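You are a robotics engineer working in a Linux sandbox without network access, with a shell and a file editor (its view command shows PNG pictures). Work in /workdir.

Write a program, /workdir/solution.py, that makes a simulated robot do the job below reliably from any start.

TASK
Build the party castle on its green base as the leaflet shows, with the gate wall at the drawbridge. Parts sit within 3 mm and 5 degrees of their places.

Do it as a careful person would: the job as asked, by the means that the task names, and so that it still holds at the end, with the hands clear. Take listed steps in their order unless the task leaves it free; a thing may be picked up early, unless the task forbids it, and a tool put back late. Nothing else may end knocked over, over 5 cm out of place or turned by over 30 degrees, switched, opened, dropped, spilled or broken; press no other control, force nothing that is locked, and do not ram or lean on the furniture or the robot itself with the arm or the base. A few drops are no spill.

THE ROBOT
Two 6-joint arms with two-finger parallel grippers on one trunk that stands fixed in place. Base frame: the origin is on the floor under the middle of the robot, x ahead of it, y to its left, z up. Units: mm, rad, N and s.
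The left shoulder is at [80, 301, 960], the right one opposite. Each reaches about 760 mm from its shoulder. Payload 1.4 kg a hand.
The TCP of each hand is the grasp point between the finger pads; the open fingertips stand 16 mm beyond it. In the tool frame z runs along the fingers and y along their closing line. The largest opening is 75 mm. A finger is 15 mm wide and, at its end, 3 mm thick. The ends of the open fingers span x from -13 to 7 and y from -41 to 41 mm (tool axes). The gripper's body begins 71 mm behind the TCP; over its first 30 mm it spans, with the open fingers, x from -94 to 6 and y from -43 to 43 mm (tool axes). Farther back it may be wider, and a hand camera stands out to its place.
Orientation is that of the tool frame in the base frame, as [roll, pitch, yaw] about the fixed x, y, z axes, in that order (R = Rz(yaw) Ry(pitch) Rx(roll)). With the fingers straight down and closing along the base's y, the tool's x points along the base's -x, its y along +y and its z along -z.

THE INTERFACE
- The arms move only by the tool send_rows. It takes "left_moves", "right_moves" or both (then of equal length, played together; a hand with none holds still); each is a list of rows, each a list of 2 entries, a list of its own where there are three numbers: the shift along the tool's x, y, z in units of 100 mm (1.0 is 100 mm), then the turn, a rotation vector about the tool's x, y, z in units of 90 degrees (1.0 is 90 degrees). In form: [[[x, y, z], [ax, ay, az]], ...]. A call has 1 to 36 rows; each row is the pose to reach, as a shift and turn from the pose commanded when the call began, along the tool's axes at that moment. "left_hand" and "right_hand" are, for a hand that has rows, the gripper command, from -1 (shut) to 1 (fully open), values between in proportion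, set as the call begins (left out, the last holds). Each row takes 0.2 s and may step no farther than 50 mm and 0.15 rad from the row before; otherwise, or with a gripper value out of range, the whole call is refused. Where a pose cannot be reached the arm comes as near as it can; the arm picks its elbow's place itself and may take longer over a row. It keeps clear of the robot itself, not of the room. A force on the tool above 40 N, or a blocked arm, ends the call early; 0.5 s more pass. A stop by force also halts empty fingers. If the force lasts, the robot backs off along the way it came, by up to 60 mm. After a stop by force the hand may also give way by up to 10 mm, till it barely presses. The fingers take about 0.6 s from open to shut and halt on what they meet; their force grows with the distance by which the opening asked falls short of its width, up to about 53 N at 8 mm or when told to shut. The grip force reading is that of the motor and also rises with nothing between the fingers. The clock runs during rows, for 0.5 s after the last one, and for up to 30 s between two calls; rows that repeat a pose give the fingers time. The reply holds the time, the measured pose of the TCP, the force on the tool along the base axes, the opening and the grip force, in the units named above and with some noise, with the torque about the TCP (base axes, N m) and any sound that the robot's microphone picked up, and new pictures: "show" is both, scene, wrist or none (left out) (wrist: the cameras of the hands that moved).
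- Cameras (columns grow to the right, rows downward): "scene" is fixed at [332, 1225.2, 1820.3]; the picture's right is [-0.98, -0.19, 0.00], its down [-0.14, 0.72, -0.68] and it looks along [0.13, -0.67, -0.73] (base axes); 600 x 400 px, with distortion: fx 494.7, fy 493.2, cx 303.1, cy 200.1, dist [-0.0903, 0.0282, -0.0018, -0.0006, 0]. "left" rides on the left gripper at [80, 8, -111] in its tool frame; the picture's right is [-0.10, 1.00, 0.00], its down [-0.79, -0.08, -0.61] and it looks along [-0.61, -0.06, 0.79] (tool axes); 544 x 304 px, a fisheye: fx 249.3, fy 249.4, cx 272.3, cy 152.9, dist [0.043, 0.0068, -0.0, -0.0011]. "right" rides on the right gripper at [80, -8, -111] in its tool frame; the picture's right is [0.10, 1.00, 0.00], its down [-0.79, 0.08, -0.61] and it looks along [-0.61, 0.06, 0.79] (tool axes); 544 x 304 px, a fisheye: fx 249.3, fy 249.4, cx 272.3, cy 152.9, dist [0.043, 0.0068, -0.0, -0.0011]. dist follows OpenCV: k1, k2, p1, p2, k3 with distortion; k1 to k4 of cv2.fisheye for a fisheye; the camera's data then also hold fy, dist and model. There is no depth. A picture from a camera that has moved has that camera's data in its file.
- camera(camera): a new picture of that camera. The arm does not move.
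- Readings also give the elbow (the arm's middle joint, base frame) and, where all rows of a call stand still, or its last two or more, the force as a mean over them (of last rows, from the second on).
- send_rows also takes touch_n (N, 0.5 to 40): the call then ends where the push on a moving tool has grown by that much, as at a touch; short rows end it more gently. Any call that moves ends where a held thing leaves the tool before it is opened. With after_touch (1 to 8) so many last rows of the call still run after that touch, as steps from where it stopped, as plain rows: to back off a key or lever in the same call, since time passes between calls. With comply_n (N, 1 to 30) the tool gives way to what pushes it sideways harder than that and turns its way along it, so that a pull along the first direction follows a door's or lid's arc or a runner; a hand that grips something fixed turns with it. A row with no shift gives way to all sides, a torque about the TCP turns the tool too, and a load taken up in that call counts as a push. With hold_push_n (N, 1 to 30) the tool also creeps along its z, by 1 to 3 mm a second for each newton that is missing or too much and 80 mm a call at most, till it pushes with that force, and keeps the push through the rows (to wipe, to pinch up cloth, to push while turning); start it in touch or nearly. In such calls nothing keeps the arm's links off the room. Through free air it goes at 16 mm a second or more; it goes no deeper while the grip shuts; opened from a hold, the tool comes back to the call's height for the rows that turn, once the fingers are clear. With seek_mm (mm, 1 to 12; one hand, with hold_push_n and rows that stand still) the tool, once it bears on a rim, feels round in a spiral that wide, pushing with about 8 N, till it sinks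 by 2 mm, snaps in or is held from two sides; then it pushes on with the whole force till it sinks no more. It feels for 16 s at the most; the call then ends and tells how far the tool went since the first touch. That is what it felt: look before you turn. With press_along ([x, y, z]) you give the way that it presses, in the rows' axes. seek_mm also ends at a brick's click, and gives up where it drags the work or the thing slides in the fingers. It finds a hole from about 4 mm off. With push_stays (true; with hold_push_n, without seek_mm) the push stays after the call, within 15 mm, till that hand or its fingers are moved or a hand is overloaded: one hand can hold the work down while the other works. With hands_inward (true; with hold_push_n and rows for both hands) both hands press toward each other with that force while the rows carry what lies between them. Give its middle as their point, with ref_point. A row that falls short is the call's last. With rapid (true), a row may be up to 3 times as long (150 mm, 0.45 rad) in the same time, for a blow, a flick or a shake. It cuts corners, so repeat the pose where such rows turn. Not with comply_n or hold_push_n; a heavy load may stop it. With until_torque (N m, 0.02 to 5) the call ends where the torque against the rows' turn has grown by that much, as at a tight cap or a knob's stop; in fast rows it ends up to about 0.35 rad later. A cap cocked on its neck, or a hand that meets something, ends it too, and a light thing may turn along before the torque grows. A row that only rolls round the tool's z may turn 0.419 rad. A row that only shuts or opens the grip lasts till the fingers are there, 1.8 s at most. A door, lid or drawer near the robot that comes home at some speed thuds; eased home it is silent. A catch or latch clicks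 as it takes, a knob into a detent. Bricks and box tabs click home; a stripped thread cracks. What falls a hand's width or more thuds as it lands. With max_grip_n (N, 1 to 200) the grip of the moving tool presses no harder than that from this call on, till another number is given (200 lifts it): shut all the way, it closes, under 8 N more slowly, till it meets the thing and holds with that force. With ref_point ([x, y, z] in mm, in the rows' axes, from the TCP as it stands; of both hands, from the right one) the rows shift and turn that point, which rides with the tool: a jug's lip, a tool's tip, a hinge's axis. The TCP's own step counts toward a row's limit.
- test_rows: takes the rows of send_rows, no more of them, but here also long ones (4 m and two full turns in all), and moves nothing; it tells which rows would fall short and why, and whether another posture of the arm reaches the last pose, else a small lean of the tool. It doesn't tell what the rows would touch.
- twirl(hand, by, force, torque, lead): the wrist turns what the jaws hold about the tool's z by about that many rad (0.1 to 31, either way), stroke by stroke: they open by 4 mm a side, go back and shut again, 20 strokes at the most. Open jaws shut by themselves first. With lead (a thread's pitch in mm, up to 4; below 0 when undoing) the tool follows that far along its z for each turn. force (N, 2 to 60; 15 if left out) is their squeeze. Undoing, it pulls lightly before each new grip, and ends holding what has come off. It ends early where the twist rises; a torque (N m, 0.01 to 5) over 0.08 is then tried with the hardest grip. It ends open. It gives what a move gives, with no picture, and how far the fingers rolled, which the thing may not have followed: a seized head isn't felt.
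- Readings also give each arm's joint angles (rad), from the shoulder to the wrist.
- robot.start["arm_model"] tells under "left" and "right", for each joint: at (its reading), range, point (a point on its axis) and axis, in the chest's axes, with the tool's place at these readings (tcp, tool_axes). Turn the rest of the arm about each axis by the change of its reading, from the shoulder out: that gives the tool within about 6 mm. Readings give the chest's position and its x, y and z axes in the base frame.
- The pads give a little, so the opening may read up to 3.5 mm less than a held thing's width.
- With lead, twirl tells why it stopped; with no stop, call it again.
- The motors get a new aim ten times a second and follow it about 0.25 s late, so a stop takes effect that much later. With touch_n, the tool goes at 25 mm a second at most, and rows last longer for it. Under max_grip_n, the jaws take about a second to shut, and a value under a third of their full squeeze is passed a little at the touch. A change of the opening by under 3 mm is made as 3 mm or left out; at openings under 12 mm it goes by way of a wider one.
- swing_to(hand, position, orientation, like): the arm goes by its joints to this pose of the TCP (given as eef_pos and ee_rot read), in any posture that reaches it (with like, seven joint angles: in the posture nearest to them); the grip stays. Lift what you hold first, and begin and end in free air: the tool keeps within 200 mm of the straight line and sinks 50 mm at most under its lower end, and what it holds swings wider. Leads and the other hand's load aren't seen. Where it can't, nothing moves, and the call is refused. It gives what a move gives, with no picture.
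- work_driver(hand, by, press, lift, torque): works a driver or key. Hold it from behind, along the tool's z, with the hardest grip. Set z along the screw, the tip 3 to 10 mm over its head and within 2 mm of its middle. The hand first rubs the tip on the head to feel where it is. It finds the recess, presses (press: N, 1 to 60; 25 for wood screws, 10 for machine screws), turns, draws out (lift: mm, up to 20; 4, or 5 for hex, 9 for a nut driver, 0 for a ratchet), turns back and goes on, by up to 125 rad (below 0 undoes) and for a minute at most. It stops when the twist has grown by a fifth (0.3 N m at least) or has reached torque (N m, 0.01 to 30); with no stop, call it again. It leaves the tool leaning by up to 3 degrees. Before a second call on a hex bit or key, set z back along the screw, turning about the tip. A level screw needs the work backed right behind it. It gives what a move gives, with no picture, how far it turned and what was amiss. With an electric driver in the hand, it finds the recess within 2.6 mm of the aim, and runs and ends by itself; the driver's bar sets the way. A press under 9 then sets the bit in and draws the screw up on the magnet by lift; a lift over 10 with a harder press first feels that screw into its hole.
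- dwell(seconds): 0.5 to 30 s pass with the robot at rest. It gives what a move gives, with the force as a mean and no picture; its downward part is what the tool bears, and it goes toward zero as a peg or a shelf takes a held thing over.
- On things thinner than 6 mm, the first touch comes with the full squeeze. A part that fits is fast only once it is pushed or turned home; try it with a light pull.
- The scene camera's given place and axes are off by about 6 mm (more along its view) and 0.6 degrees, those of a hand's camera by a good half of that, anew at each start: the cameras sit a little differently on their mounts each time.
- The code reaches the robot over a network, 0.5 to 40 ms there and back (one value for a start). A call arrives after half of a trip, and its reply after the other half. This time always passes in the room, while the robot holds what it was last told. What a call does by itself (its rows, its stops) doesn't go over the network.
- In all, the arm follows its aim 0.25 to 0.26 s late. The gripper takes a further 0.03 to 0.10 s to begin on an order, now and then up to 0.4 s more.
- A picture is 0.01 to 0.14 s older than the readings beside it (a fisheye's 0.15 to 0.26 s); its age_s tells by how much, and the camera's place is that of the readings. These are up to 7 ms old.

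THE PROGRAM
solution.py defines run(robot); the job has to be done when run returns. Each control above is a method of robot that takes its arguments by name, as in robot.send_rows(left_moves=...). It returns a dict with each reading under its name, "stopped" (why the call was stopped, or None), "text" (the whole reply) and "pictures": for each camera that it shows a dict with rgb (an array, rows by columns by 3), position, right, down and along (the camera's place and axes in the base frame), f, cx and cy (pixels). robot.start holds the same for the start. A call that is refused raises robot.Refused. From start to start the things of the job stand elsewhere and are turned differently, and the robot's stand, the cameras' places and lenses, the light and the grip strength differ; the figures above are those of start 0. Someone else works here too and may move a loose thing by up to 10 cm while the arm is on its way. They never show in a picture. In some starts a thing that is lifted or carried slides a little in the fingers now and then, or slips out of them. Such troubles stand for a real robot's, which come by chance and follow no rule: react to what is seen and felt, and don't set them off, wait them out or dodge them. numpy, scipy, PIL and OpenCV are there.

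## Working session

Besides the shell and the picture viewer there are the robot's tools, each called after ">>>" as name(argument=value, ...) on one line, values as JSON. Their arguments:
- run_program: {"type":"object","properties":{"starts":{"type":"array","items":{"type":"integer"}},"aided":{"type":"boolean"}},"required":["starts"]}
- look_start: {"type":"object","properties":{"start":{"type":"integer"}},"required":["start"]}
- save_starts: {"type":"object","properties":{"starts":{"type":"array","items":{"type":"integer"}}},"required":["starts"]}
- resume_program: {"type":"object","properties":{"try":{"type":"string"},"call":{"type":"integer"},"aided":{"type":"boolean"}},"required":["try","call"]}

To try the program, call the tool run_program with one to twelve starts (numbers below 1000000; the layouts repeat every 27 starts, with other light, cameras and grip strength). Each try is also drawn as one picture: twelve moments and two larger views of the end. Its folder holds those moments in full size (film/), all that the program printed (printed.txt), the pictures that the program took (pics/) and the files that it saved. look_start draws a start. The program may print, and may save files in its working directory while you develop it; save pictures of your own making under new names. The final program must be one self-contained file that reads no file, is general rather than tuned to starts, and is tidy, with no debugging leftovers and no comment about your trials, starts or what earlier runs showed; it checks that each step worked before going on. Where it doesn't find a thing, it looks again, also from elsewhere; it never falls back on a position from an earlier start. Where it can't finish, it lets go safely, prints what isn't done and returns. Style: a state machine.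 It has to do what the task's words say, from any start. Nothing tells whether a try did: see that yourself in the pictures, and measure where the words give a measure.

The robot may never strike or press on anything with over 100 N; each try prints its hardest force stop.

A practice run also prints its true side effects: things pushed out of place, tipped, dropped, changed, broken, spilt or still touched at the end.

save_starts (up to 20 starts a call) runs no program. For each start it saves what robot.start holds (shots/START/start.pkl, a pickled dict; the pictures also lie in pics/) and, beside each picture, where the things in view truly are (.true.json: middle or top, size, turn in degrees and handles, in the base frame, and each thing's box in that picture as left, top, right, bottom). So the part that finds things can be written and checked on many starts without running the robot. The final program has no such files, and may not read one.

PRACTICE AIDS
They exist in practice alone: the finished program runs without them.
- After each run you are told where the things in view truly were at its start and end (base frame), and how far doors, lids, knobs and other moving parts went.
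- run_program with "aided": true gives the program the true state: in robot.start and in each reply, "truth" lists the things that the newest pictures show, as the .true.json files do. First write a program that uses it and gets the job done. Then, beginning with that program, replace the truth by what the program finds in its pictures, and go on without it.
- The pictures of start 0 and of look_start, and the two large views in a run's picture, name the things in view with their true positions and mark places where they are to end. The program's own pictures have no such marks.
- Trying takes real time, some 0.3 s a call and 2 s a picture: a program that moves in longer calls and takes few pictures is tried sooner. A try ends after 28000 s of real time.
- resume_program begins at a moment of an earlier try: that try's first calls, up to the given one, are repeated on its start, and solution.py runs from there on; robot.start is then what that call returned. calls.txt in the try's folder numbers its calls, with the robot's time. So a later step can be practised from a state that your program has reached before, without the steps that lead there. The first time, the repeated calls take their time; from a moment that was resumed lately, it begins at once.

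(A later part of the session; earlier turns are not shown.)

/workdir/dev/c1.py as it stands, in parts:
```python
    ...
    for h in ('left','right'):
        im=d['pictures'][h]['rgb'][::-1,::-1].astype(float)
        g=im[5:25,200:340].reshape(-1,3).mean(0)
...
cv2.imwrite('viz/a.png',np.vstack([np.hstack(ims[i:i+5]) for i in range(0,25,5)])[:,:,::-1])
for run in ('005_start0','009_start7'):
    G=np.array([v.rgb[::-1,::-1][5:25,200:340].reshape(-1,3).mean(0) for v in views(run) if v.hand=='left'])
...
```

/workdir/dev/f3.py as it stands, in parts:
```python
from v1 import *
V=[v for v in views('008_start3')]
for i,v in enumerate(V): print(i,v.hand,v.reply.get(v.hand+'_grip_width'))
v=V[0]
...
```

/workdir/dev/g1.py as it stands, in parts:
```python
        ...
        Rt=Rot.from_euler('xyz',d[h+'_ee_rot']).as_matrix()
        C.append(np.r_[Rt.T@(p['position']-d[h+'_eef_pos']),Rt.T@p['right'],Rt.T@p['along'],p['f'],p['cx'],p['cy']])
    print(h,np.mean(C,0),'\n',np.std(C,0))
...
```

```bash
mkdir -p /workdir/src; cd /workdir; cat > src/a_geometry.py <<'E'
"""Builds the party castle with two arms and their hand cameras.

Poses are 4 x 4 matrices in the base frame (mm, rad).
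"""
import itertools
import math

import cv2
import numpy as np
from scipy.spatial import ConvexHull
from scipy.spatial.transform import Rotation

# ---------------------------------------------------------------- geometry

DEG = math.pi / 180
X, Y, Z = np.eye(3)


def rotation(vector):
    return cv2.Rodrigues(np.asarray(vector, float))[0]


def rotvec(matrix):
    sine = 0.5 * np.array([matrix[2, 1] - matrix[1, 2], matrix[0, 2] - matrix[2, 0], matrix[1, 0] - matrix[0, 1]])
    size, cosine = math.sqrt(sine @ sine), 0.5 * (matrix[0, 0] + matrix[1, 1] + matrix[2, 2] - 1)
    if size < 1e-4:
        return sine if cosine > 0 else Rotation.from_matrix(matrix).as_rotvec()
    return sine * math.atan2(size, cosine) / size


def frame(position=(0, 0, 0), axes=None):
    pose = np.eye(4)
    pose[:3, 3] = position
    if axes is not None:
        pose[:3, :3] = axes
    return pose


def turn(axis, angle):
    return frame(axes=rotation(axis * angle))


def standing(x, y, z, yaw=0.0):
    return frame((x, y, z), rotation(Z * yaw))


def inverse(pose):
    return frame(-pose[:3, 3] @ pose[:3, :3], pose[:3, :3].T)


def apply(pose, points):
    return np.asarray(points, float) @ pose[:3, :3].T + pose[:3, 3]


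def nudge(pose, step):
    """Shifts a pose and turns it about its own origin, both along the outer axes."""
    return frame(pose[:3, 3] + step[:3], rotation(step[3:]) @ pose[:3, :3])


def difference(pose, other):
    """The step that nudges `other` into `pose`."""
    return np.concatenate([pose[:3, 3] - other[:3, 3], rotvec(pose[:3, :3] @ other[:3, :3].T)])


def shifted(pose, shift):
    return frame(shift) @ pose


def norm(vectors):
    return np.sqrt((np.asarray(vectors) ** 2).sum(-1))


def unit(vectors):
    return vectors / (norm(vectors)[..., None] + 1e-12)


def cross(a, b):
    return a[..., [1, 2, 0]] * b[..., [2, 0, 1]] - a[..., [2, 0, 1]] * b[..., [1, 2, 0]]


def wrap(angle, period=2 * math.pi):
    return (angle + period / 2) % period - period / 2


def yaw_of(pose):
    return math.atan2(pose[1, 0], pose[0, 0])


def lean_of(pose):
    return math.acos(min(1.0, max(-1.0, pose[2, 2])))


def along(start, end, spacing, trim=0.0):
    """Evenly spaced points on a segment."""
    length = norm(end - start)
    trim = min(trim, length / 2)
    count = max(1, round((length - 2 * trim) / spacing))
    shares = (trim + (np.arange(count) + 0.5) * (length - 2 * trim) / count) / length
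    return start + shares[:, None] * (end - start)
E
cat > src/b_shapes.py <<'E'


# ---------------------------------------------------------------- shapes

# Colours as log(red / green) and log(blue / green), how far they may be washed out or deepened
# (as shares of that), how far they may stray sideways, and the range of their brightness.
PAINTS = {
    "green": (-0.66, -0.74, 0.45, 2.5, 0.30, 10, 300),
    "brown": (0.52, -0.42, 0.65, 2.0, 0.20, 10, 300),
    "purple": (0.42, 0.76, 0.45, 2.0, 0.22, 10, 300),
    "blue": (-0.60, 0.52, 0.50, 2.5, 0.25, 10, 300),
    "pink": (0.55, 0.28, 0.50, 2.0, 0.17, 30, 300),
    "yellow": (0.15, -1.05, 0.62, 2.0, 0.20, 45, 300),
    "wood": (0.17, -0.40, 0.62, 1.6, 0.11, 45, 300),
    "cream": (0.05, -0.15, 0.15, 1.75, 0.10, 65, 300),
    "grey": (-0.04, 0.13, 0.20, 2.5, 0.10, 55, 300),
    "black": (0.01, -0.01, -12.0, 12.0, 0.15, -10, 95),
}
PAINT_NAMES = list(PAINTS)
PAINT_TABLE = np.array(list(PAINTS.values()), np.float32)
OUTLINE, DARKER = -1, -2  # what lies beyond an edge, where that is not a paint


class Solid:
    """A convex piece of a thing."""

    def __init__(self, corners, paint=None, bevel=0.0):
        self.corners = np.asarray(corners, float)
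        self.paint, self.bevel = paint, bevel
        self.hull = ConvexHull(self.corners)
        self.planes = np.unique(self.hull.equations.round(5), axis=0)

    def edges(self):
        """Yields the ends of each edge and the normals of its two faces."""
        hull = self.hull
        for i, neighbours in enumerate(hull.neighbors):
            for k, j in enumerate(neighbours):
                first, second = hull.equations[i, :3], hull.equations[j, :3]
                if j > i and first @ second < 0.9999:
                    yield *self.corners[np.delete(hull.simplices[i], k)], first, second

    def skin(self, spacing):
        """Points all over the surface, with their normals."""
        points, normals = [], []
        for simplex, plane in zip(self.hull.simplices, self.hull.equations):
            a, b, c = self.corners[simplex]
            n = math.ceil(max(norm(a - b), norm(b - c), norm(c - a)) / spacing * 1.5)
            shares = np.array([(i, j, n - i - j) for i in range(n + 1) for j in range(n + 1 - i)]) / n
            points.append(shares @ [a, b, c])
            normals.append(np.tile(plane[:3], (len(shares), 1)))
        points, normals = np.vstack(points), np.vstack(normals)
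        kept = np.unique(np.round(points / spacing), axis=0, return_index=True)[1]
        return points[kept], normals[kept]


def box(xs, ys, zs, paint=None, bevel=0.0):
    return Solid(list(itertools.product(xs, ys, zs)), paint, bevel)


def circle(radius, z, count):
    return [(radius * math.cos(a), radius * math.sin(a), z) for a in np.arange(count) * 2 * math.pi / count]


def turned(profile, count, paint=None):
    return Solid([corner for radius, z in profile for corner in circle(radius, z, count)], paint)


class Mark:
    """Lines on a face, running anticlockwise round a patch of paint, or with that paint on their left."""

    def __init__(self, corners, normal, inside, beyond, closed=True):
        corners = np.asarray(corners, float)
        self.lines = list(zip(corners, np.roll(corners, -1, 0)))[:None if closed else -1]
        self.normal, self.inside, self.beyond = np.asarray(normal, float), inside, beyond


class Shape:
    """A rigid thing: solids that hide and obstruct, and the edges by which it is found in pictures."""

    def __init__(self, solids, marks=(), spacing=2.5):
        self.solids = solids
        self.corners = np.vstack([solid.corners for solid in solids])
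        self.centre = (self.corners.min(0) + self.corners.max(0)) / 2
        self.radius = norm(self.corners - self.centre).max()
        self.planes = np.vstack([solid.planes for solid in solids]).astype(np.float32)
        self.starts = np.cumsum([0] + [len(solid.planes) for solid in solids[:-1]])
        rows = []
        for solid in solids:
            if solid.paint:
                rows += [self.edge_rows(a, b, first, second, solid.bevel, solid.paint, OUTLINE, spacing)
                         for a, b, first, second in solid.edges()]
        for mark in marks:
            rows += [self.edge_rows(a, b, mark.normal, mark.normal, 0, mark.inside, mark.beyond, spacing)
                     for a, b in mark.lines]
        self.edges = np.vstack(rows) if rows else np.zeros((0, 15))

    @staticmethod
    def edge_rows(start, end, first, second, bevel, inside, beyond, spacing):
        points = along(start, end, spacing, 1.0)
        paints = [PAINT_NAMES.index(paint) if paint in PAINTS else paint for paint in (inside, beyond)]
        common = np.concatenate([unit(end - start), first, second, [bevel], paints])
        return np.hstack([points, np.tile(common, (len(points), 1))])

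    def distance(self, points):
        """How far points lie outside (a little short near corners); negative inside."""
        heights = self.planes[:, :3] @ np.asarray(points, np.float32).T + self.planes[:, 3:]
        return np.maximum.reduceat(heights, self.starts).min(0)

    def hides(self, eye, points, grow=0.0):
        """Whether the shape, grown by so much, lies between the eye and each point."""
        rays = points - eye
        share = np.clip((rays @ (self.centre - eye)) / (rays * rays).sum(1), 0, 1)
        near = norm(eye + share[:, None] * rays - self.centre) < self.radius + 2 * abs(grow)
        hidden = np.zeros(len(points), bool)
        if near.any():
            height = (self.planes[:, :3] @ eye + self.planes[:, 3] - grow).astype(np.float32)[:, None]
            slope = self.planes[:, :3] @ rays[near].astype(np.float32).T
            crossing = -height / np.where(abs(slope) < 1e-6, 1e-6, slope)
            enter = np.maximum.reduceat(np.where(slope <= -1e-6, crossing, 0), self.starts)
            leave = np.minimum.reduceat(np.where(slope <= -1e-6, 1, crossing), self.starts)
            hidden[near] = (np.maximum(enter, 0) < np.minimum(leave, 1)).any(0)
        return hidden

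    def visible_edges(self, eye):
        """Edge points that the eye sees: places, directions, outward directions and the paints on both sides."""
        rays = unit(self.edges[:, :3] - eye)
        first, second = (self.edges[:, 6:9] * rays).sum(1), (self.edges[:, 9:12] * rays).sum(1)
        outline = self.edges[:, 14] == OUTLINE
        kept = np.where(outline, first * second < 0, first < -0.2) & (abs((self.edges[:, 3:6] * rays).sum(1)) < 0.96)
        rows, rays, outline = self.edges[kept], rays[kept], outline[kept]
        normals = rows[:, 6:9] + rows[:, 9:12]
        outward = unit(cross(rays, rows[:, 3:6]))
        outward[outline] *= np.sign((outward * normals).sum(1))[outline, None]
        points = rows[:, :3] + rows[:, 12:13] * (outward - normals)
        beside = rows[:, :3] + 1.0 * outward + 400 * rays
        kept = ~self.hides(eye, np.where(outline[:, None], beside, points - 1.5 * rays))
        return points[kept], rows[kept, 3:6], outward[kept], rows[kept, 13:15].astype(int)


def rectangle(xs, ys, z=0.0):
    return [(xs[0], ys[0], z), (xs[1], ys[0], z), (xs[1], ys[1], z), (xs[0], ys[1], z)]


# The castle as the leaflet shows it, in the frame of the base's top; the drawbridge points along -y.
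SOCKETS = [(-70, -65), (70, -65), (70, 75), (-70, 75)]
SOCKET_HALF, SOCKET_DEPTH, BASE_HEIGHT = 22.7, 10.0, 18.0
TOWER_HALF, TOWER_HEIGHT, PEG_HEIGHT = 22.0, 100.0, 10.0
GROOVE_HALF, GROOVE_DEPTH = 4.0, 6.0
WINDOW_MIDDLE, WINDOW_HALF, WINDOW_HEIGHTS = 13.0, 3.0, (68.0, 84.0)
WALL_HALF, WALL_THICK, WALL_HEIGHT, GATE_HEIGHT = 53.0, 6.0, 62.0, 78.0
MERLON, MERLON_HEIGHT = 106 / 7, 8.0
ROOF_RADIUS, ROOF_SKIRT, ROOF_HEIGHT, ROOF_TOP, ROOF_HOLE = 27.0, 14.0, 54.0, 6.5, 3.5
POLE_RADIUS, FLAG_HEIGHT, PENNANT_LENGTH, PENNANT_HEIGHT = 2.5, 62.0, 34.5, 22.0


def base_shape():
    marks = [Mark(rectangle((x - SOCKET_HALF, x + SOCKET_HALF), (y - SOCKET_HALF, y + SOCKET_HALF))[::-1],
                  Z, "green", DARKER) for x, y in SOCKETS]
    marks.append(Mark(np.roll(rectangle((-18, 18), (-108.5, -69)), -1, 0), Z, "brown", "green", closed=False))
    return Shape([box((-105, 105), (-110, 110), (-BASE_HEIGHT, 0), "green", 0.5)], marks, spacing=3.5)


def tower_shape():
    core, heights = TOWER_HALF - GROOVE_DEPTH, (0, TOWER_HEIGHT)
    top = TOWER_HEIGHT + PEG_HEIGHT
    solids = [box((-core, core), (-core, core), heights),
              turned([(6, TOWER_HEIGHT), (6, top - 1.5), (4.5, top)], 16)]
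    marks = []
    for x, y in itertools.product((-1, 1), repeat=2):
        solids.append(box((x * GROOVE_HALF, x * TOWER_HALF), (y * GROOVE_HALF, y * TOWER_HALF), heights, "cream", 0.5))
    for quarter in range(4):
        face = turn(Z, quarter * math.pi / 2) @ frame((0, -TOWER_HALF, 0)) @ turn(X, math.pi / 2)
        for side in (-1, 1):
            window = rectangle((side * WINDOW_MIDDLE - WINDOW_HALF, side * WINDOW_MIDDLE + WINDOW_HALF), WINDOW_HEIGHTS)
            marks.append(Mark(apply(face, window), face[:3, 2], "purple", "cream"))
            rim = [(side * GROOVE_HALF, TOWER_HEIGHT - 2, 0), (side * GROOVE_HALF, 2, 0)][::side]
            marks.append(Mark(apply(face, rim), face[:3, 2], "cream", DARKER, closed=False))
    return Shape(solids, marks)


def wall_shape(height, paint):
    faces, top = (-WALL_THICK / 2, WALL_THICK / 2), height - MERLON_HEIGHT
    solids = [box((-WALL_HALF, WALL_HALF), faces, (0, top), paint, 0.4)]
    for left in np.linspace(-WALL_HALF, WALL_HALF - MERLON, 4):
        solids.append(box((left, left + MERLON), faces, (top - 2, height), paint, 0.4))
    return Shape(solids)


def roof_shape(paint):
    cone = turned([(ROOF_RADIUS, 0), (ROOF_RADIUS, ROOF_SKIRT), (ROOF_TOP, ROOF_HEIGHT)], 40, paint)
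    return Shape([cone], [Mark(circle(ROOF_HOLE, ROOF_HEIGHT, 12)[::-1], Z, paint, DARKER)])


def flag_shape():
    outline = [(POLE_RADIUS, FLAG_HEIGHT - PENNANT_HEIGHT), (PENNANT_LENGTH, FLAG_HEIGHT - PENNANT_HEIGHT / 2),
               (POLE_RADIUS, FLAG_HEIGHT)]
    pennant = Solid([(x, y, z) for x, z in outline for y in (-1.5, 1.5)], "yellow")
    return Shape([turned([(POLE_RADIUS, 0), (POLE_RADIUS, FLAG_HEIGHT)], 16, "wood"), pennant], spacing=1.5)


SHAPES = {
    "base": base_shape(), "tower": tower_shape(), "flag": flag_shape(),
    "wall": wall_shape(WALL_HEIGHT, "grey"), "gate": wall_shape(GATE_HEIGHT, "pink"),
    "blue roof": roof_shape("blue"), "purple roof": roof_shape("purple"),
}
E
cat > src/c_vision.py <<'E'


# ---------------------------------------------------------------- pictures and fitting


def ramp(values, level, width):
    return np.clip((values - level) / width + 0.5, 0, 1)


def likeness(colours, paint):
    """How much colours look like a paint (a row of PAINT_TABLE, or one for each), from 0 to 1."""
    red, blue, least, most, stray, darkest, brightest = np.moveaxis(paint, -1, 0)
    logs = np.log(np.maximum(colours, 0) + 4)
    a, b = logs[..., 0] - logs[..., 1], logs[..., 2] - logs[..., 1]
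    size = np.hypot(red, blue)
    depth, aside = (a * red + b * blue) / size, abs(a * blue - b * red) / size
    light = (colours[..., 0] + colours[..., 1] + colours[..., 2]) / 3
    soft = 0.04 + 0.2 * size
    return (ramp(depth, least * size, soft) * ramp(-depth, -most * size, soft) * ramp(-aside, -stray, 0.7 * stray)
            * ramp(light, darkest, 20) * ramp(-light, -brightest, 30))


class Body:
    """A shape, or a camera, at a pose."""

    def __init__(self, pose, shape=None):
        self.pose, self.shape = pose, shape

    def hides(self, eye, points, grow=0.0):
        back = inverse(self.pose)
        return self.shape.hides(apply(back, eye), apply(back, points), grow)


def camera_pose(picture):
    left, _, right = np.linalg.svd(np.array([picture["right"], picture["down"], picture["along"]], float).T)
    return frame(picture["position"], left @ right)


class View(Body):
    """A hand camera's picture, balanced on the gripper's grey."""

    def __init__(self, picture, pose):
        super().__init__(pose)
        rgb = np.asarray(picture["rgb"], np.float32)
        self.size = np.array(rgb.shape[1::-1])
        self.focal = np.array([picture["f"], picture["fy"]])
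        self.middle = np.array([picture["cx"], picture["cy"]])
        self.lens = np.asarray(picture["dist"], float)
        grey = rgb[-22:-4, 215:330].mean((0, 1)) + 4
        self.image = cv2.GaussianBlur(rgb * (grey.mean() / grey), (0, 0), 0.6)
        self.screens = []  # bodies that hide things in this picture alone, such as the hands

    def stretch(self, angle):
        square = angle * angle
        return 1 + square * (self.lens[0] + square * (self.lens[1] + square * (self.lens[2] + square * self.lens[3])))

    def project(self, points):
        local = (np.asarray(points, float) - self.pose[:3, 3]) @ self.pose[:3, :3]
        radius = np.hypot(local[..., 0], local[..., 1]) + 1e-9
        angle = np.minimum(np.arctan2(radius, local[..., 2]), 1.6)
        return local[..., :2] * (angle * self.stretch(angle) / radius)[..., None] * self.focal + self.middle

    def local_rays(self, pixels):
        flat = (np.asarray(pixels, float) - self.middle) / self.focal
        radius = angle = norm(flat) + 1e-12
        for _ in range(5):
            angle = radius / self.stretch(angle)
        return np.concatenate([flat * (np.sin(angle) / radius)[..., None], np.cos(angle)[..., None]], -1)

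    def rays(self, pixels):
        return self.local_rays(pixels) @ self.pose[:3, :3].T

    def on_level(self, pixels, height):
        rays = self.rays(pixels)
        return self.pose[:3, 3] + rays * ((height - self.pose[2, 3]) / np.minimum(rays[..., 2], -1e-3))[..., None]

    def contains(self, pixels, border=3):
        inside = ((pixels > border) & (pixels < self.size - 1 - border)).all(-1)
        return inside & (norm(pixels - self.middle) < 1.08 * self.focal[0])

    def colours(self, pixels):
        pixels = np.asarray(pixels, np.float32)
        return cv2.remap(self.image, pixels[..., 0], pixels[..., 1], cv2.INTER_CUBIC, borderMode=cv2.BORDER_REPLICATE)

    def unhidden(self, points, others, grow=2.0):
        """Which points are in the picture with none of the other bodies in front."""
        seen = self.contains(self.project(points))
        eye = self.pose[:3, 3]
        short = points - unit(points - eye) * 2 * grow
        for body in itertools.chain(self.screens, others):
            if seen.any():
                seen[seen] = ~body.hides(eye, short[seen], grow)
        return seen


class Sighting:
    """The edges of one body in one picture: where they should be, and where they are found."""

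    def __init__(self, view, body, others=()):
        self.view, self.body = view, body
        eye = apply(inverse(body.pose), view.pose[:3, 3])
        edges = body.shape.visible_edges(eye)
        seen = view.unhidden(apply(body.pose, edges[0]), [other for other in others if other is not body])
        self.points, self.directions, self.outward, self.paints = (values[seen] for values in edges)
        self.found = np.zeros(len(self.points), bool)
        self.normals = np.zeros((len(self.points), 3))

    def search(self, reach):
        """Looks across each edge, up to `reach` pixels to either side, for the step in colour that belongs to it."""
        if not len(self.points):
            return
        view, pose = self.view, self.body.pose
        pixels, ahead, outside = view.project(apply(pose, [self.points, self.points + 0.1 * self.directions,
                                                           self.points + 0.1 * self.outward]))
        tangent = unit(ahead - pixels)
        across = tangent[:, ::-1] * [1, -1]
        across *= np.sign(((outside - pixels) * across).sum(1))[:, None]
        steps = np.arange(-reach - 2.5, reach + 2.6, 0.5)
        lines = pixels[:, None] + steps[:, None] * across[:, None]
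        colours = (view.colours(lines + 0.6 * tangent[:, None]) + view.colours(lines - 0.6 * tangent[:, None])) / 2
        slope = norm(colours[:, 2:] - colours[:, :-2])[:, 3:-3]
        inner, outer, steps = colours[:, :-8], colours[:, 8:], steps[4:-4]
        inside, beyond = self.paints[:, :1], self.paints[:, 1:]
        fitting = np.where(beyond == OUTLINE, 1 - 0.7 * likeness(outer, PAINT_TABLE[inside]),
                           np.where(beyond == DARKER, ramp(inner[..., 1] / (outer[..., 1] + 1), 1.1, 0.12),
                                    0.3 + 0.7 * likeness(outer, PAINT_TABLE[beyond])))
        merit = likeness(inner, PAINT_TABLE[inside]) * fitting * np.minimum(slope / 12, 1)
        peaks = (slope[:, 1:-1] >= slope[:, 2:]) & (slope[:, 1:-1] > slope[:, :-2]) & (merit[:, 1:-1] > 0.2)
        merit = merit[:, 1:-1] * peaks * np.exp(-(steps[1:-1] / (reach + 1)) ** 2)
        rows, best = np.arange(len(merit)), merit.argmax(1) + 1
        before, peak, after = (slope[rows, best + k] for k in (-1, 0, 1))
        offset = steps[best] + 0.25 * (before - after) / np.minimum(before - 2 * peak + after, -1e-6)
        edge = pixels + across * np.clip(offset, -reach - 1, reach + 1)[:, None]
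        self.found = (merit[rows, best - 1] > 0) & view.contains(edge)
        rays = view.local_rays(edge)
        normals = unit(cross(rays, view.local_rays(edge + tangent)))
        self.normals = normals * np.sign((normals * (view.local_rays(edge + across) - rays)).sum(1))[:, None]

    def misses(self):
        """The misses in pixels at the edges found, and how they change with steps of the body and of the camera."""
        points = apply(self.body.pose, self.points[self.found])
        rays = points - self.view.pose[:3, 3]
        normals = self.normals[self.found] @ self.view.pose[:3, :3].T * (self.view.focal[0] / norm(rays))[:, None]
        return ((normals * rays).sum(1), np.hstack([normals, cross(points - self.body.pose[:3, 3], normals)]),
                -np.hstack([normals, cross(rays, normals)]))

    def agreeing(self, limit=1.0):
        return int((abs(self.misses()[0]) < limit).sum())


def spread(shift, angle):
    """The weight matrix for standard errors in mm and in degrees, each one number or three."""
    return np.diag(np.concatenate([np.broadcast_to(shift, 3), np.broadcast_to(angle, 3) * DEG]) ** -2.0)


class Belief:
    """What is known of a body's pose beforehand, by itself or relative to another body."""

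    def __init__(self, body, weight, pose=None, anchor=None):
        self.body, self.weight, self.anchor = body, weight, anchor
        self.pose = body.pose if pose is None else pose

    def miss(self):
        """The miss, and how it changes with a step of each body that it ties."""
        if self.anchor is None:
            return difference(self.body.pose, self.pose), [(self.body, np.eye(6))]
        lever = -np.eye(6)
        lever[:3, 3:] = cross(np.eye(3), self.body.pose[:3, 3] - self.anchor.pose[:3, 3])
        return difference(self.body.pose, self.anchor.pose @ self.pose), [(self.body, np.eye(6)), (self.anchor, lever)]


def adjust(sightings, beliefs, scale):
    """Moves the bodies that have beliefs so that the edges found fit best; returns each one's covariance."""
    bodies = list(dict.fromkeys(belief.body for belief in beliefs))
    slots = {body: slice(6 * i, 6 * i + 6) for i, body in enumerate(bodies)}
    for _ in range(3):
        normal, gradient = np.zeros((6 * len(bodies),) * 2), np.zeros(6 * len(bodies))
        terms = []
        for belief in beliefs:
            miss, slopes = belief.miss()
            terms.append((miss, [(body, slope, belief.weight @ slope) for body, slope in slopes]))
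        for sighting in sightings:
            miss, by_body, by_view = sighting.misses()
            weight = (1 / (1 + (miss / scale) ** 2) / (1.5 * scale) ** 2)[:, None]
            terms.append((miss, [(sighting.body, by_body, weight * by_body), (sighting.view, by_view, weight * by_view)]))
        for miss, slopes in terms:
            slopes = [entry for entry in slopes if entry[0] in slots]
            for body, _, weighted in slopes:
                gradient[slots[body]] += weighted.T @ miss
                for other, slope, _ in slopes:
                    normal[slots[body], slots[other]] += weighted.T @ slope
        covariance = np.linalg.inv(normal)
        step = -covariance @ gradient
        for body, slot in slots.items():
            body.pose = nudge(body.pose, step[slot])
    return {body: covariance[slot, slot] for body, slot in slots.items()}


def fit(views, bodies, beliefs, others=(), reaches=(8, 4, 2, 1.5)):
    """Fits bodies (and cameras) to pictures, from coarse to fine; returns the sightings and the covariances."""
    everything = list(dict.fromkeys([*bodies, *others]))
    for stage, reach in enumerate(reaches):
        if stage == 0 or reaches[stage - 1] > 3:
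            sightings = [Sighting(view, body, everything) for view in views for body in bodies]
        for sighting in sightings:
            sighting.search(reach)
        covariances = adjust(sightings, beliefs, max(0.35, reach / 4))
    return sightings, covariances
E
cat > dev/lib.py <<'E'
import glob,os,pickle,json,time,sys
for _f in sorted(glob.glob('/workdir/src/[a-y]_*.py')): exec(compile(open(_f).read(),_f,'exec'),globals())
np.set_printoptions(precision=2,suppress=True,linewidth=200)
def oldviews(run):
    L=pickle.load(open(f'/workdir/runs/{run}/log.pkl','rb')); out=[]
    for r in L:
        for h,p in r['pictures'].items():
            if h=='scene' or h+'_eef_pos' not in r: continue
            v=View(p,camera_pose(p)); v.hand=h; v.reply=r; v.rgb=p['rgb']
            v.tool=frame(r[h+'_eef_pos'],Rotation.from_euler('xyz',r[h+'_ee_rot']).as_matrix()); out.append(v)
    return out
def overlay(v,sightings,sc=2,box=None,lim=1.0):
    im=cv2.resize(np.clip(v.image,0,255).astype(np.uint8),None,fx=sc,fy=sc,interpolation=cv2.INTER_CUBIC)
    P=[]
    for s in sightings:
        if s.view is not v or not len(s.points): continue
        uv=(v.project(apply(s.body.pose,s.points))+.5)*sc-.5; m=np.full(len(uv),np.nan); m[s.found]=s.misses()[0]; P.append(uv)
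        for u,e in zip(uv,m):
            c=(255,0,0) if np.isnan(e) else (255,255,0) if abs(e)>lim else (0,255,255)
            x,y=int(round(u[0])),int(round(u[1])); im[max(y,0):y+1+(sc>2),max(x,0):x+1+(sc>2)]=c
    if box and P:
        P=np.vstack(P); c=(P.min(0)+P.max(0))/2; im=cv2.getRectSubPix(im,(box,box),(int(c[0]),int(c[1])))
    return im[::-1,::-1].copy()
def sheet(ims,cols,out='/workdir/viz/a.png',labels=None):
    H=max(i.shape[0] for i in ims);W=max(i.shape[1] for i in ims)
    ims=[cv2.copyMakeBorder(i,0,H-i.shape[0],0,W-i.shape[1],0) for i in ims]
    for k,i in enumerate(ims): cv2.putText(i,str(labels[k] if labels else k),(3,14),0,.5,(255,255,0),1)
    while len(ims)%cols: ims.append(np.zeros_like(ims[0]))
    cv2.imwrite(out,np.vstack([np.hstack(ims[i:i+cols]) for i in range(0,len(ims),cols)])[:,:,::-1])
def truth_pose(t):
    k={'castle base':'base','castle tower':'tower','castle wall':'wall','gate wall':'gate','castle flag':'flag','tower roof':'blue roof' if t['centre'][1]>0 else 'purple roof'}.get(t['name'])
    if k is None: return None,None
    T=standing(*t['centre'],t['yaw']*DEG)
    return k,T@frame(-SHAPES[k].centre)
E
cat > dev/t1.py <<'E'
from lib import *
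V=oldviews('005_start0')
base=Body(standing(500,100,748,-90*DEG),SHAPES['base']);ims=[]
for i,v in enumerate(V):
    t=time.process_time();p0=v.pose
    S,C=fit([v],[base],[Belief(v,spread(15,4))],reaches=(25,15,8,4,2,1.5))
    m=S[0].misses()[0]
    print(i,len(S[0].points),len(m),S[0].agreeing(),'%.2f'%np.median(abs(m)) if len(m) else '',difference(v.pose,p0)*[1,1,1,57,57,57],np.sqrt(np.diag(C[v]))[:3],'%.0f ms'%((time.process_time()-t)*1000))
    if i in (0,3,9,21): ims.append(overlay(v,S,3,750))
sheet(ims,2)
E
cd dev; time python3 t1.py
```

```text
0 476 436 416 0.17 [ 8.5   6.47  6.5  -0.84  3.04  0.07] [0.66 0.82 0.69] 29 ms
1 316 314 314 0.12 [ 6.51  8.45  3.11  0.01  3.11 -0.52] [0.89 0.96 0.44] 20 ms
2 339 298 298 0.13 [ 6.56  9.47  3.    0.2   3.44 -0.61] [0.31 0.49 0.24] 20 ms
3 371 337 335 0.15 [ 7.68  9.52  0.84 -0.07  3.28 -0.28] [0.47 0.33 0.27] 21 ms
4 387 341 340 0.15 [ 5.38  6.49  5.53 -0.31  3.26 -0.95] [0.23 0.24 0.22] 23 ms
5 459 374 369 0.17 [ 7.64  8.47  2.81 -0.55  3.08  0.06] [0.25 0.2  0.25] 26 ms
6 273 259 259 0.16 [ 6.19 10.11  0.2   0.35  3.35 -1.12] [0.32 0.38 0.18] 18 ms
7 237 236 235 0.10 [ 4.66  8.75 -2.72  0.64  3.25 -1.57] [0.26 0.37 0.17] 16 ms
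8 471 402 397 0.18 [ 8.21  7.86 -3.74 -0.72  3.33  0.08] [0.33 0.27 0.32] 25 ms
9 453 368 367 0.13 [ 7.34  4.32  5.37 -0.41  3.31 -0.7 ] [0.29 0.5  0.25] 25 ms
10 476 360 354 0.17 [ 7.28  2.96  5.48 -1.32  2.76 -0.21] [0.45 0.39 0.56] 26 ms
11 476 350 347 0.13 [ 4.63  3.07  4.93 -1.88  2.71 -0.24] [0.44 0.33 0.73] 26 ms
12 472 358 346 0.16 [ 2.35  1.73  1.05 -1.35  2.75 -1.22] [0.49 0.39 0.55] 25 ms
13 179 151 151 0.09 [ 4.33  4.37  6.82 -1.37  3.25 -0.79] [0.44 0.64 1.25] 14 ms
14 186 182 154 0.13 [ 6.02  8.8  13.06 -1.7   4.33 -0.93] [0.74 0.97 1.82] 14 ms
15 0 0 0  [0. 0. 0. 0. 0. 0.] [15. 15. 15.] 4 ms
16 0 0 0  [0. 0. 0. 0. 0. 0.] [15. 15. 15.] 4 ms
17 0 0 0  [0. 0. 0. 0. 0. 0.] [15. 15. 15.] 4 ms
18 0 0 0  [0. 0. 0. 0. 0. 0.] [15. 15. 15.] 4 ms
19 313 301 299 0.08 [ 6.9   2.66  3.63 -3.51  1.4   0.08] [1.24 0.99 1.21] 19 ms
20 476 335 334 0.12 [ 4.73  1.02  5.67 -2.92  1.67  0.11] [1.03 0.83 1.67] 25 ms
21 476 422 420 0.10 [ 5.34 -6.19  9.16  1.63  2.12 -0.77] [0.79 0.53 1.04] 25 ms
22 476 385 382 0.12 [ 4.22 -8.68  8.86  1.16  2.88 -0.49] [0.49 0.36 0.77] 26 ms
23 476 286 277 0.16 [  4.77 -10.3    6.71   1.04   2.87  -0.55] [0.84 0.56 0.74] 26 ms
24 476 234 211 0.22 [  4.83 -18.8  -10.78   3.41   2.99  -0.88] [1.   0.47 0.88] 26 ms
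25 476 356 344 0.13 [ 5.93 -8.57  0.76  1.43  3.27 -0.32] [0.62 0.3  0.53] 26 ms
26 476 308 303 0.11 [  7.08 -10.42   4.7    1.32   3.24  -0.33] [0.99 0.54 0.85] 26 ms
27 341 336 335 0.12 [  7.47 -16.1    2.49  -0.53   3.17   0.66] [0.46 0.38 0.29] 21 ms
28 476 451 448 0.11 [ 4.62 -5.75  8.28  2.11  2.02 -0.95] [0.74 0.48 0.87] 26 ms
29 367 330 324 0.09 [ 5.29 -4.27  9.42  2.52  2.   -0.59] [0.94 0.82 0.8 ] 22 ms
30 208 97 89 0.26 [ 5.68  2.04 -3.96  2.68  2.1   1.32] [4.4  4.5  2.54] 15 ms
31 476 469 464 0.11 [ 4.13 -6.17  8.57  2.05  1.9  -0.89] [0.91 0.56 0.96] 26 ms
real	0m1.346s
user	0m1.330s
sys	0m0.141s
```

View /workdir/viz/a.png

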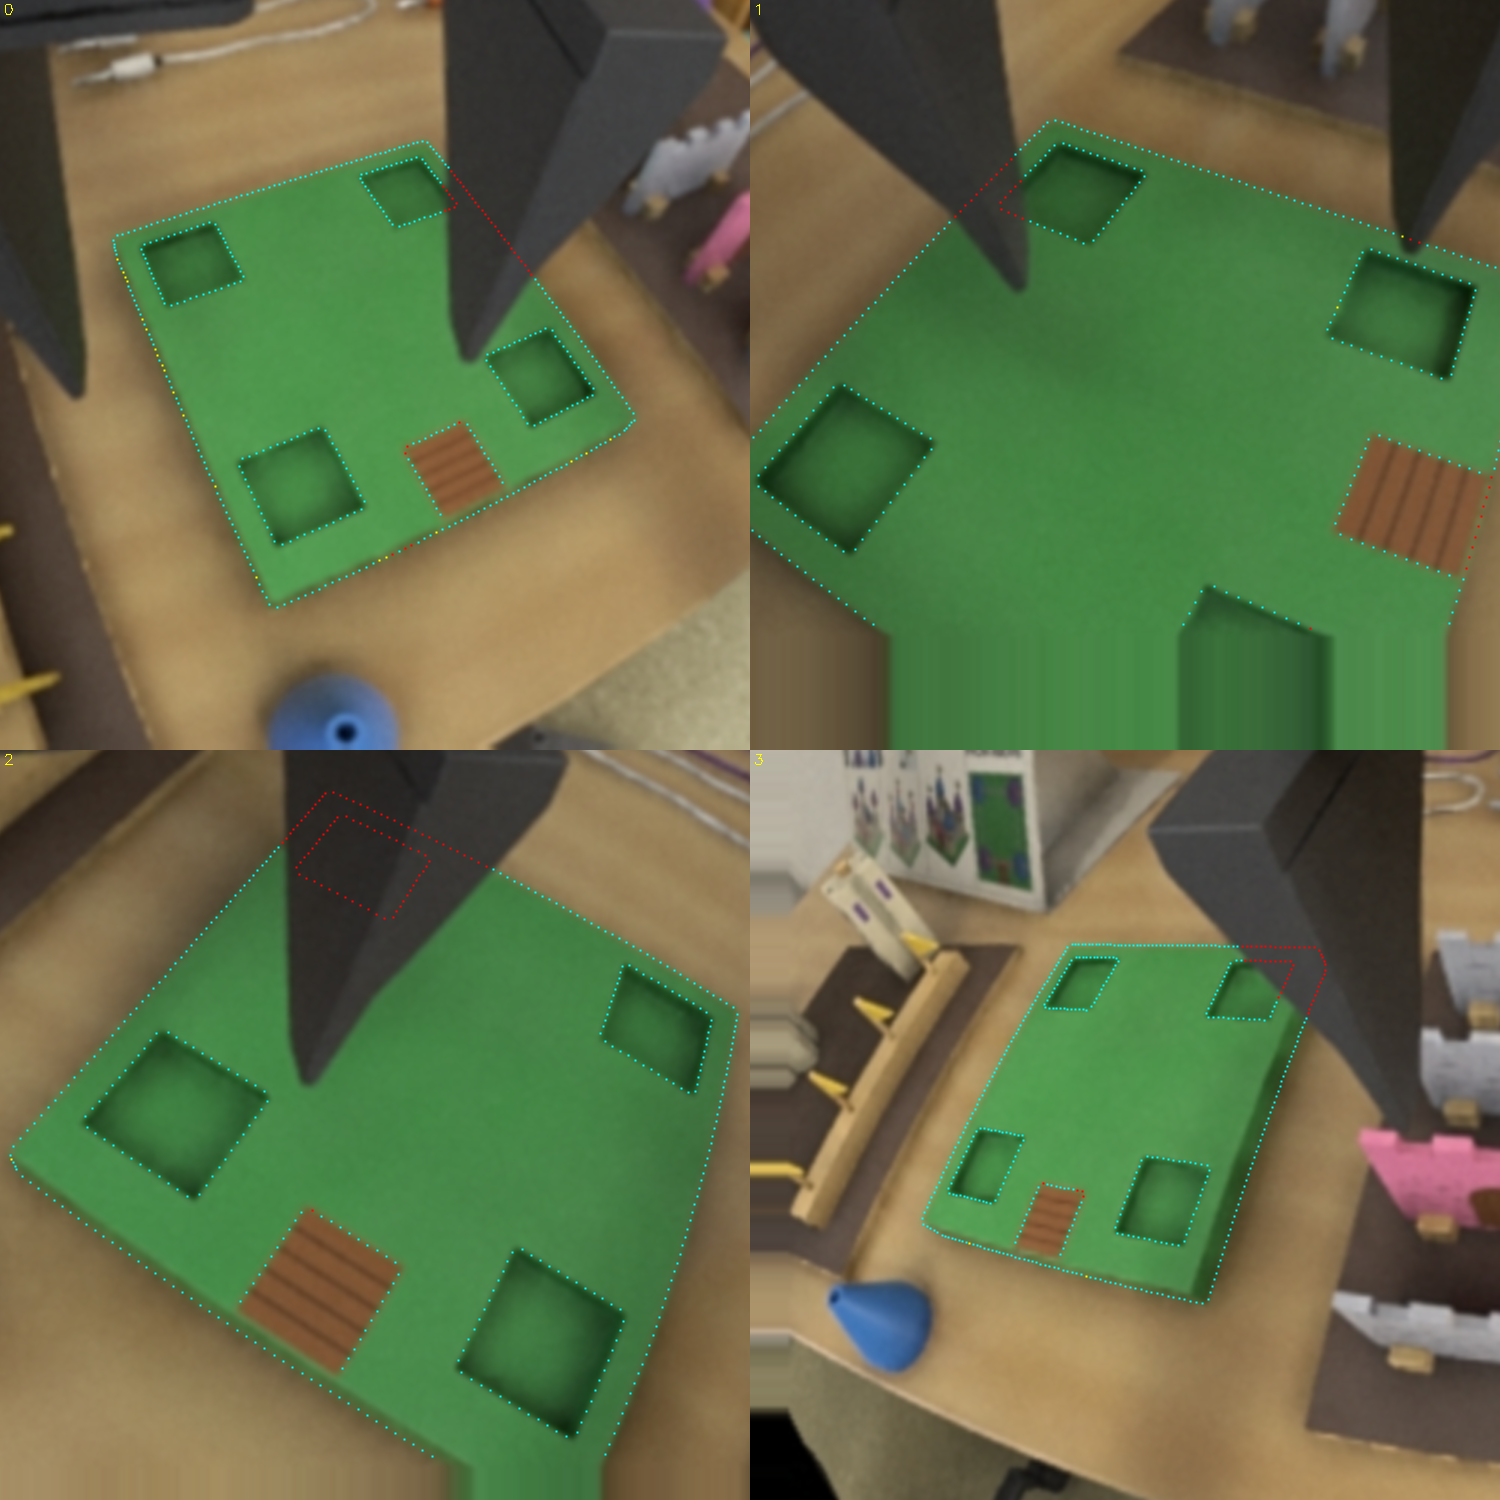

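```bash
cd /workdir/dev; cat > f4.py <<'E'
from lib import *
from scipy.optimize import least_squares
# outline polylines of the +y finger (y from the pad): tipfar, far2, tipnear-in, tipnear-out, knee, out
P0=np.array([[-8,0,16],[-42,2,-20],[6,0,16],[6,3,16],[6,7,-11],[6,22.5,-51.]])
SEG=[(0,1,-1),(2,0,-1),(3,4,1),(4,5,1),(2,3,0)]
def pts(P,w,s):
    out=[];T=[];O=[]
    for a,b,o in SEG:
        n={(0,1):25,(2,0):4,(3,4):14,(4,5):20,(2,3):1}[a,b];t=(np.linspace(.08,.92,n) if n>4 else np.linspace(.3,.7,n) if n>1 else np.array([.5]))[:,None]
        out.append(P[a]+(P[b]-P[a])*t);T.append(np.tile(unit(P[b]-P[a]),(n,1)));O.append(np.tile([0,o,0] if o else [.5,0,1],(n,1)))
    m=np.array([1,s,1]);return (np.vstack(out)+[0,w/2,0])*m,np.vstack(T)*m,np.vstack(O)*m*1.
class S2(Sighting):
    def __init__(s,v,P):
        s.view=v;s.body=Body(np.eye(4));s.set(P);s.paints=np.tile([PAINT_NAMES.index('black'),OUTLINE],(len(s.points),1))
    def set(s,P):
        a=[pts(P,s.view.w,k) for k in (1,-1)];s.points,s.directions,s.outward=[np.vstack(x) for x in zip(*a)]
groups=[]
V=oldviews('008_start3')
for h,idx in (('left',[0,1,2]),('right',[8,9,10])):
    for i in idx: V[i].w=V[i].reply[h+'_grip_width']
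    groups.append([V[i] for i in idx])
V=oldviews('009_start7')
for s in range(27):
    d=pickle.load(open(f'../shots/{s}/start.pkl','rb'))
    for h in ('left','right'):
        v=View(d['pictures'][h],camera_pose(d['pictures'][h]));v.w=75;v.hand=h;v.tool=frame(d[h+'_eef_pos'],Rotation.from_euler('xyz',d[h+'_ee_rot']).as_matrix());groups.append([v])
for g in groups:
    m=inverse(g[0].tool)@g[0].pose
    for v in g: v.pose=m;v.given=m;v.S=S2(v,P0)
P=P0.copy()
for it in range(4):
    for g in groups:
        for reach in ((12,8,4,2) if it==0 else (3,2)):
            for v in g: v.S.set(P);v.S.search(reach)
            B=[Belief(g[0],spread(3,.35),g[0].given)]+[Belief(v,spread(.001,.001),np.eye(4),g[0]) for v in g[1:]]
            C=adjust([v.S for v in g],B,max(.35,reach/4))
    cur=[g[0].pose for g in groups]
    def f(x):
        Q=x[:18].reshape(6,3);out=[(Q-P0).ravel()/5,[(Q[2,2]-16)*50,(Q[2,0]-6)*50,(Q[0,2]-16)*2,(Q[3,2]-16)*2,(Q[4,0]-6)*.5]]
        for k,g in enumerate(groups):
            T=nudge(cur[k],x[18+6*k:24+6*k]*[1,1,1,.01,.01,.01]);out.append(difference(T,g[0].given)/[3,3,3,.006,.006,.006]*.5)
            for v in g: v.pose=T;v.S.set(Q);m=v.S.misses()[0];out.append(np.sign(m)*.35*np.sqrt(np.log1p((m/.35)**2))*(1 if k<2 else .5))
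        return np.concatenate(out)
    if it in (1,2):
        r=least_squares(f,np.r_[P.ravel(),np.zeros(6*len(groups))],max_nfev=3);f(r.x);P=r.x[:18].reshape(6,3);print(P)
E=np.array([difference(g[0].pose,g[0].given)*[1,1,1,57.3,57.3,57.3] for g in groups])
print('mean',E.mean(0),'std',E.std(0),'left',E[0::2].mean(0),'right',E[1::2].mean(0));print(E[:6]);print(np.sqrt(np.diag(C[g[0]])))
for h in (0,1):
    G=np.array([g[0].pose[:3,3] for g in groups[h::2]]);print('true',G.mean(0),G.std(0));G=np.array([g[0].given[:3,3] for g in groups[h::2]]);print('given',G.mean(0),G.std(0))
print([round(float(np.median(abs(v.S.misses()[0]))),2) for g in groups for v in g])
sheet([overlay(v,[v.S],2)[:400,160:900] for v in (groups[0][0],groups[0][2],groups[5][0],groups[18][0])],2)
E
time python3 f4.py
```

```text
[[ -6.14  -0.21  15.82]
 [-39.53   1.4  -22.3 ]
 [  6.     0.25  16.  ]
 [  6.13   2.72  15.97]
 [  6.21   7.46 -11.24]
 [  6.19  24.01 -50.92]]
[[ -5.93  -0.19  15.84]
 [-39.52   1.39 -22.33]
 [  6.     0.27  16.  ]
 [  6.08   2.76  15.96]
 [  6.2    7.48 -11.18]
 [  6.33  23.84 -50.79]]
mean [-0.01 -0.    0.37 -0.16  0.01  0.04] std [2.82 1.97 2.91 0.16 0.19 0.13] left [-0.78  0.33  0.09 -0.18 -0.01  0.03] right [ 0.76 -0.33  0.65 -0.15  0.02  0.06]
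[[-0.35 -4.64  2.6  -0.34  0.03 -0.2 ]
 [ 1.82 -4.41  0.91 -0.34  0.33  0.12]
 [-1.26 -1.59 -0.65 -0.33 -0.14  0.23]
 [ 0.05 -2.13 -4.84 -0.18 -0.26  0.02]
 [-5.18 -1.73 -3.35 -0.31 -0.18  0.23]
 [-3.21 -2.57  5.59 -0.37  0.15  0.41]]
[0.43 0.78 0.61 0.   0.   0.  ]
true [  79.82    8.01 -109.52] [2.33 1.69 3.04]
given [  80.6     7.69 -109.61] [1.03 1.04 0.41]
true [  81.02   -8.34 -110.48] [2.67 2.19 2.76]
given [  80.26   -8.01 -111.13] [0.65 0.68 0.14]
[0.08, 0.09, 0.14, 0.12, 0.11, 0.1, 0.13, 0.19, 0.16, 0.17, 0.12, 0.19, 0.11, 0.24, 0.11, 0.17, 0.08, 0.13, 0.15, 0.18, 0.13, 0.14, 0.13, 0.16, 0.09, 0.13, 0.19, 0.15, 0.12, 0.14, 0.14, 0.13, 0.15, 0.1, 0.14, 0.13, 0.1, 0.12, 0.07, 0.13, 0.15, 0.13, 0.09, 0.12, 0.12, 0.14, 0.1, 0.12, 0.12, 0.15, 0.08, 0.15, 0.1, 0.13, 0.16, 0.14, 0.07, 0.23, 0.14, 0.13]
real	0m42.061s
user	0m42.810s
sys	0m0.563s
```

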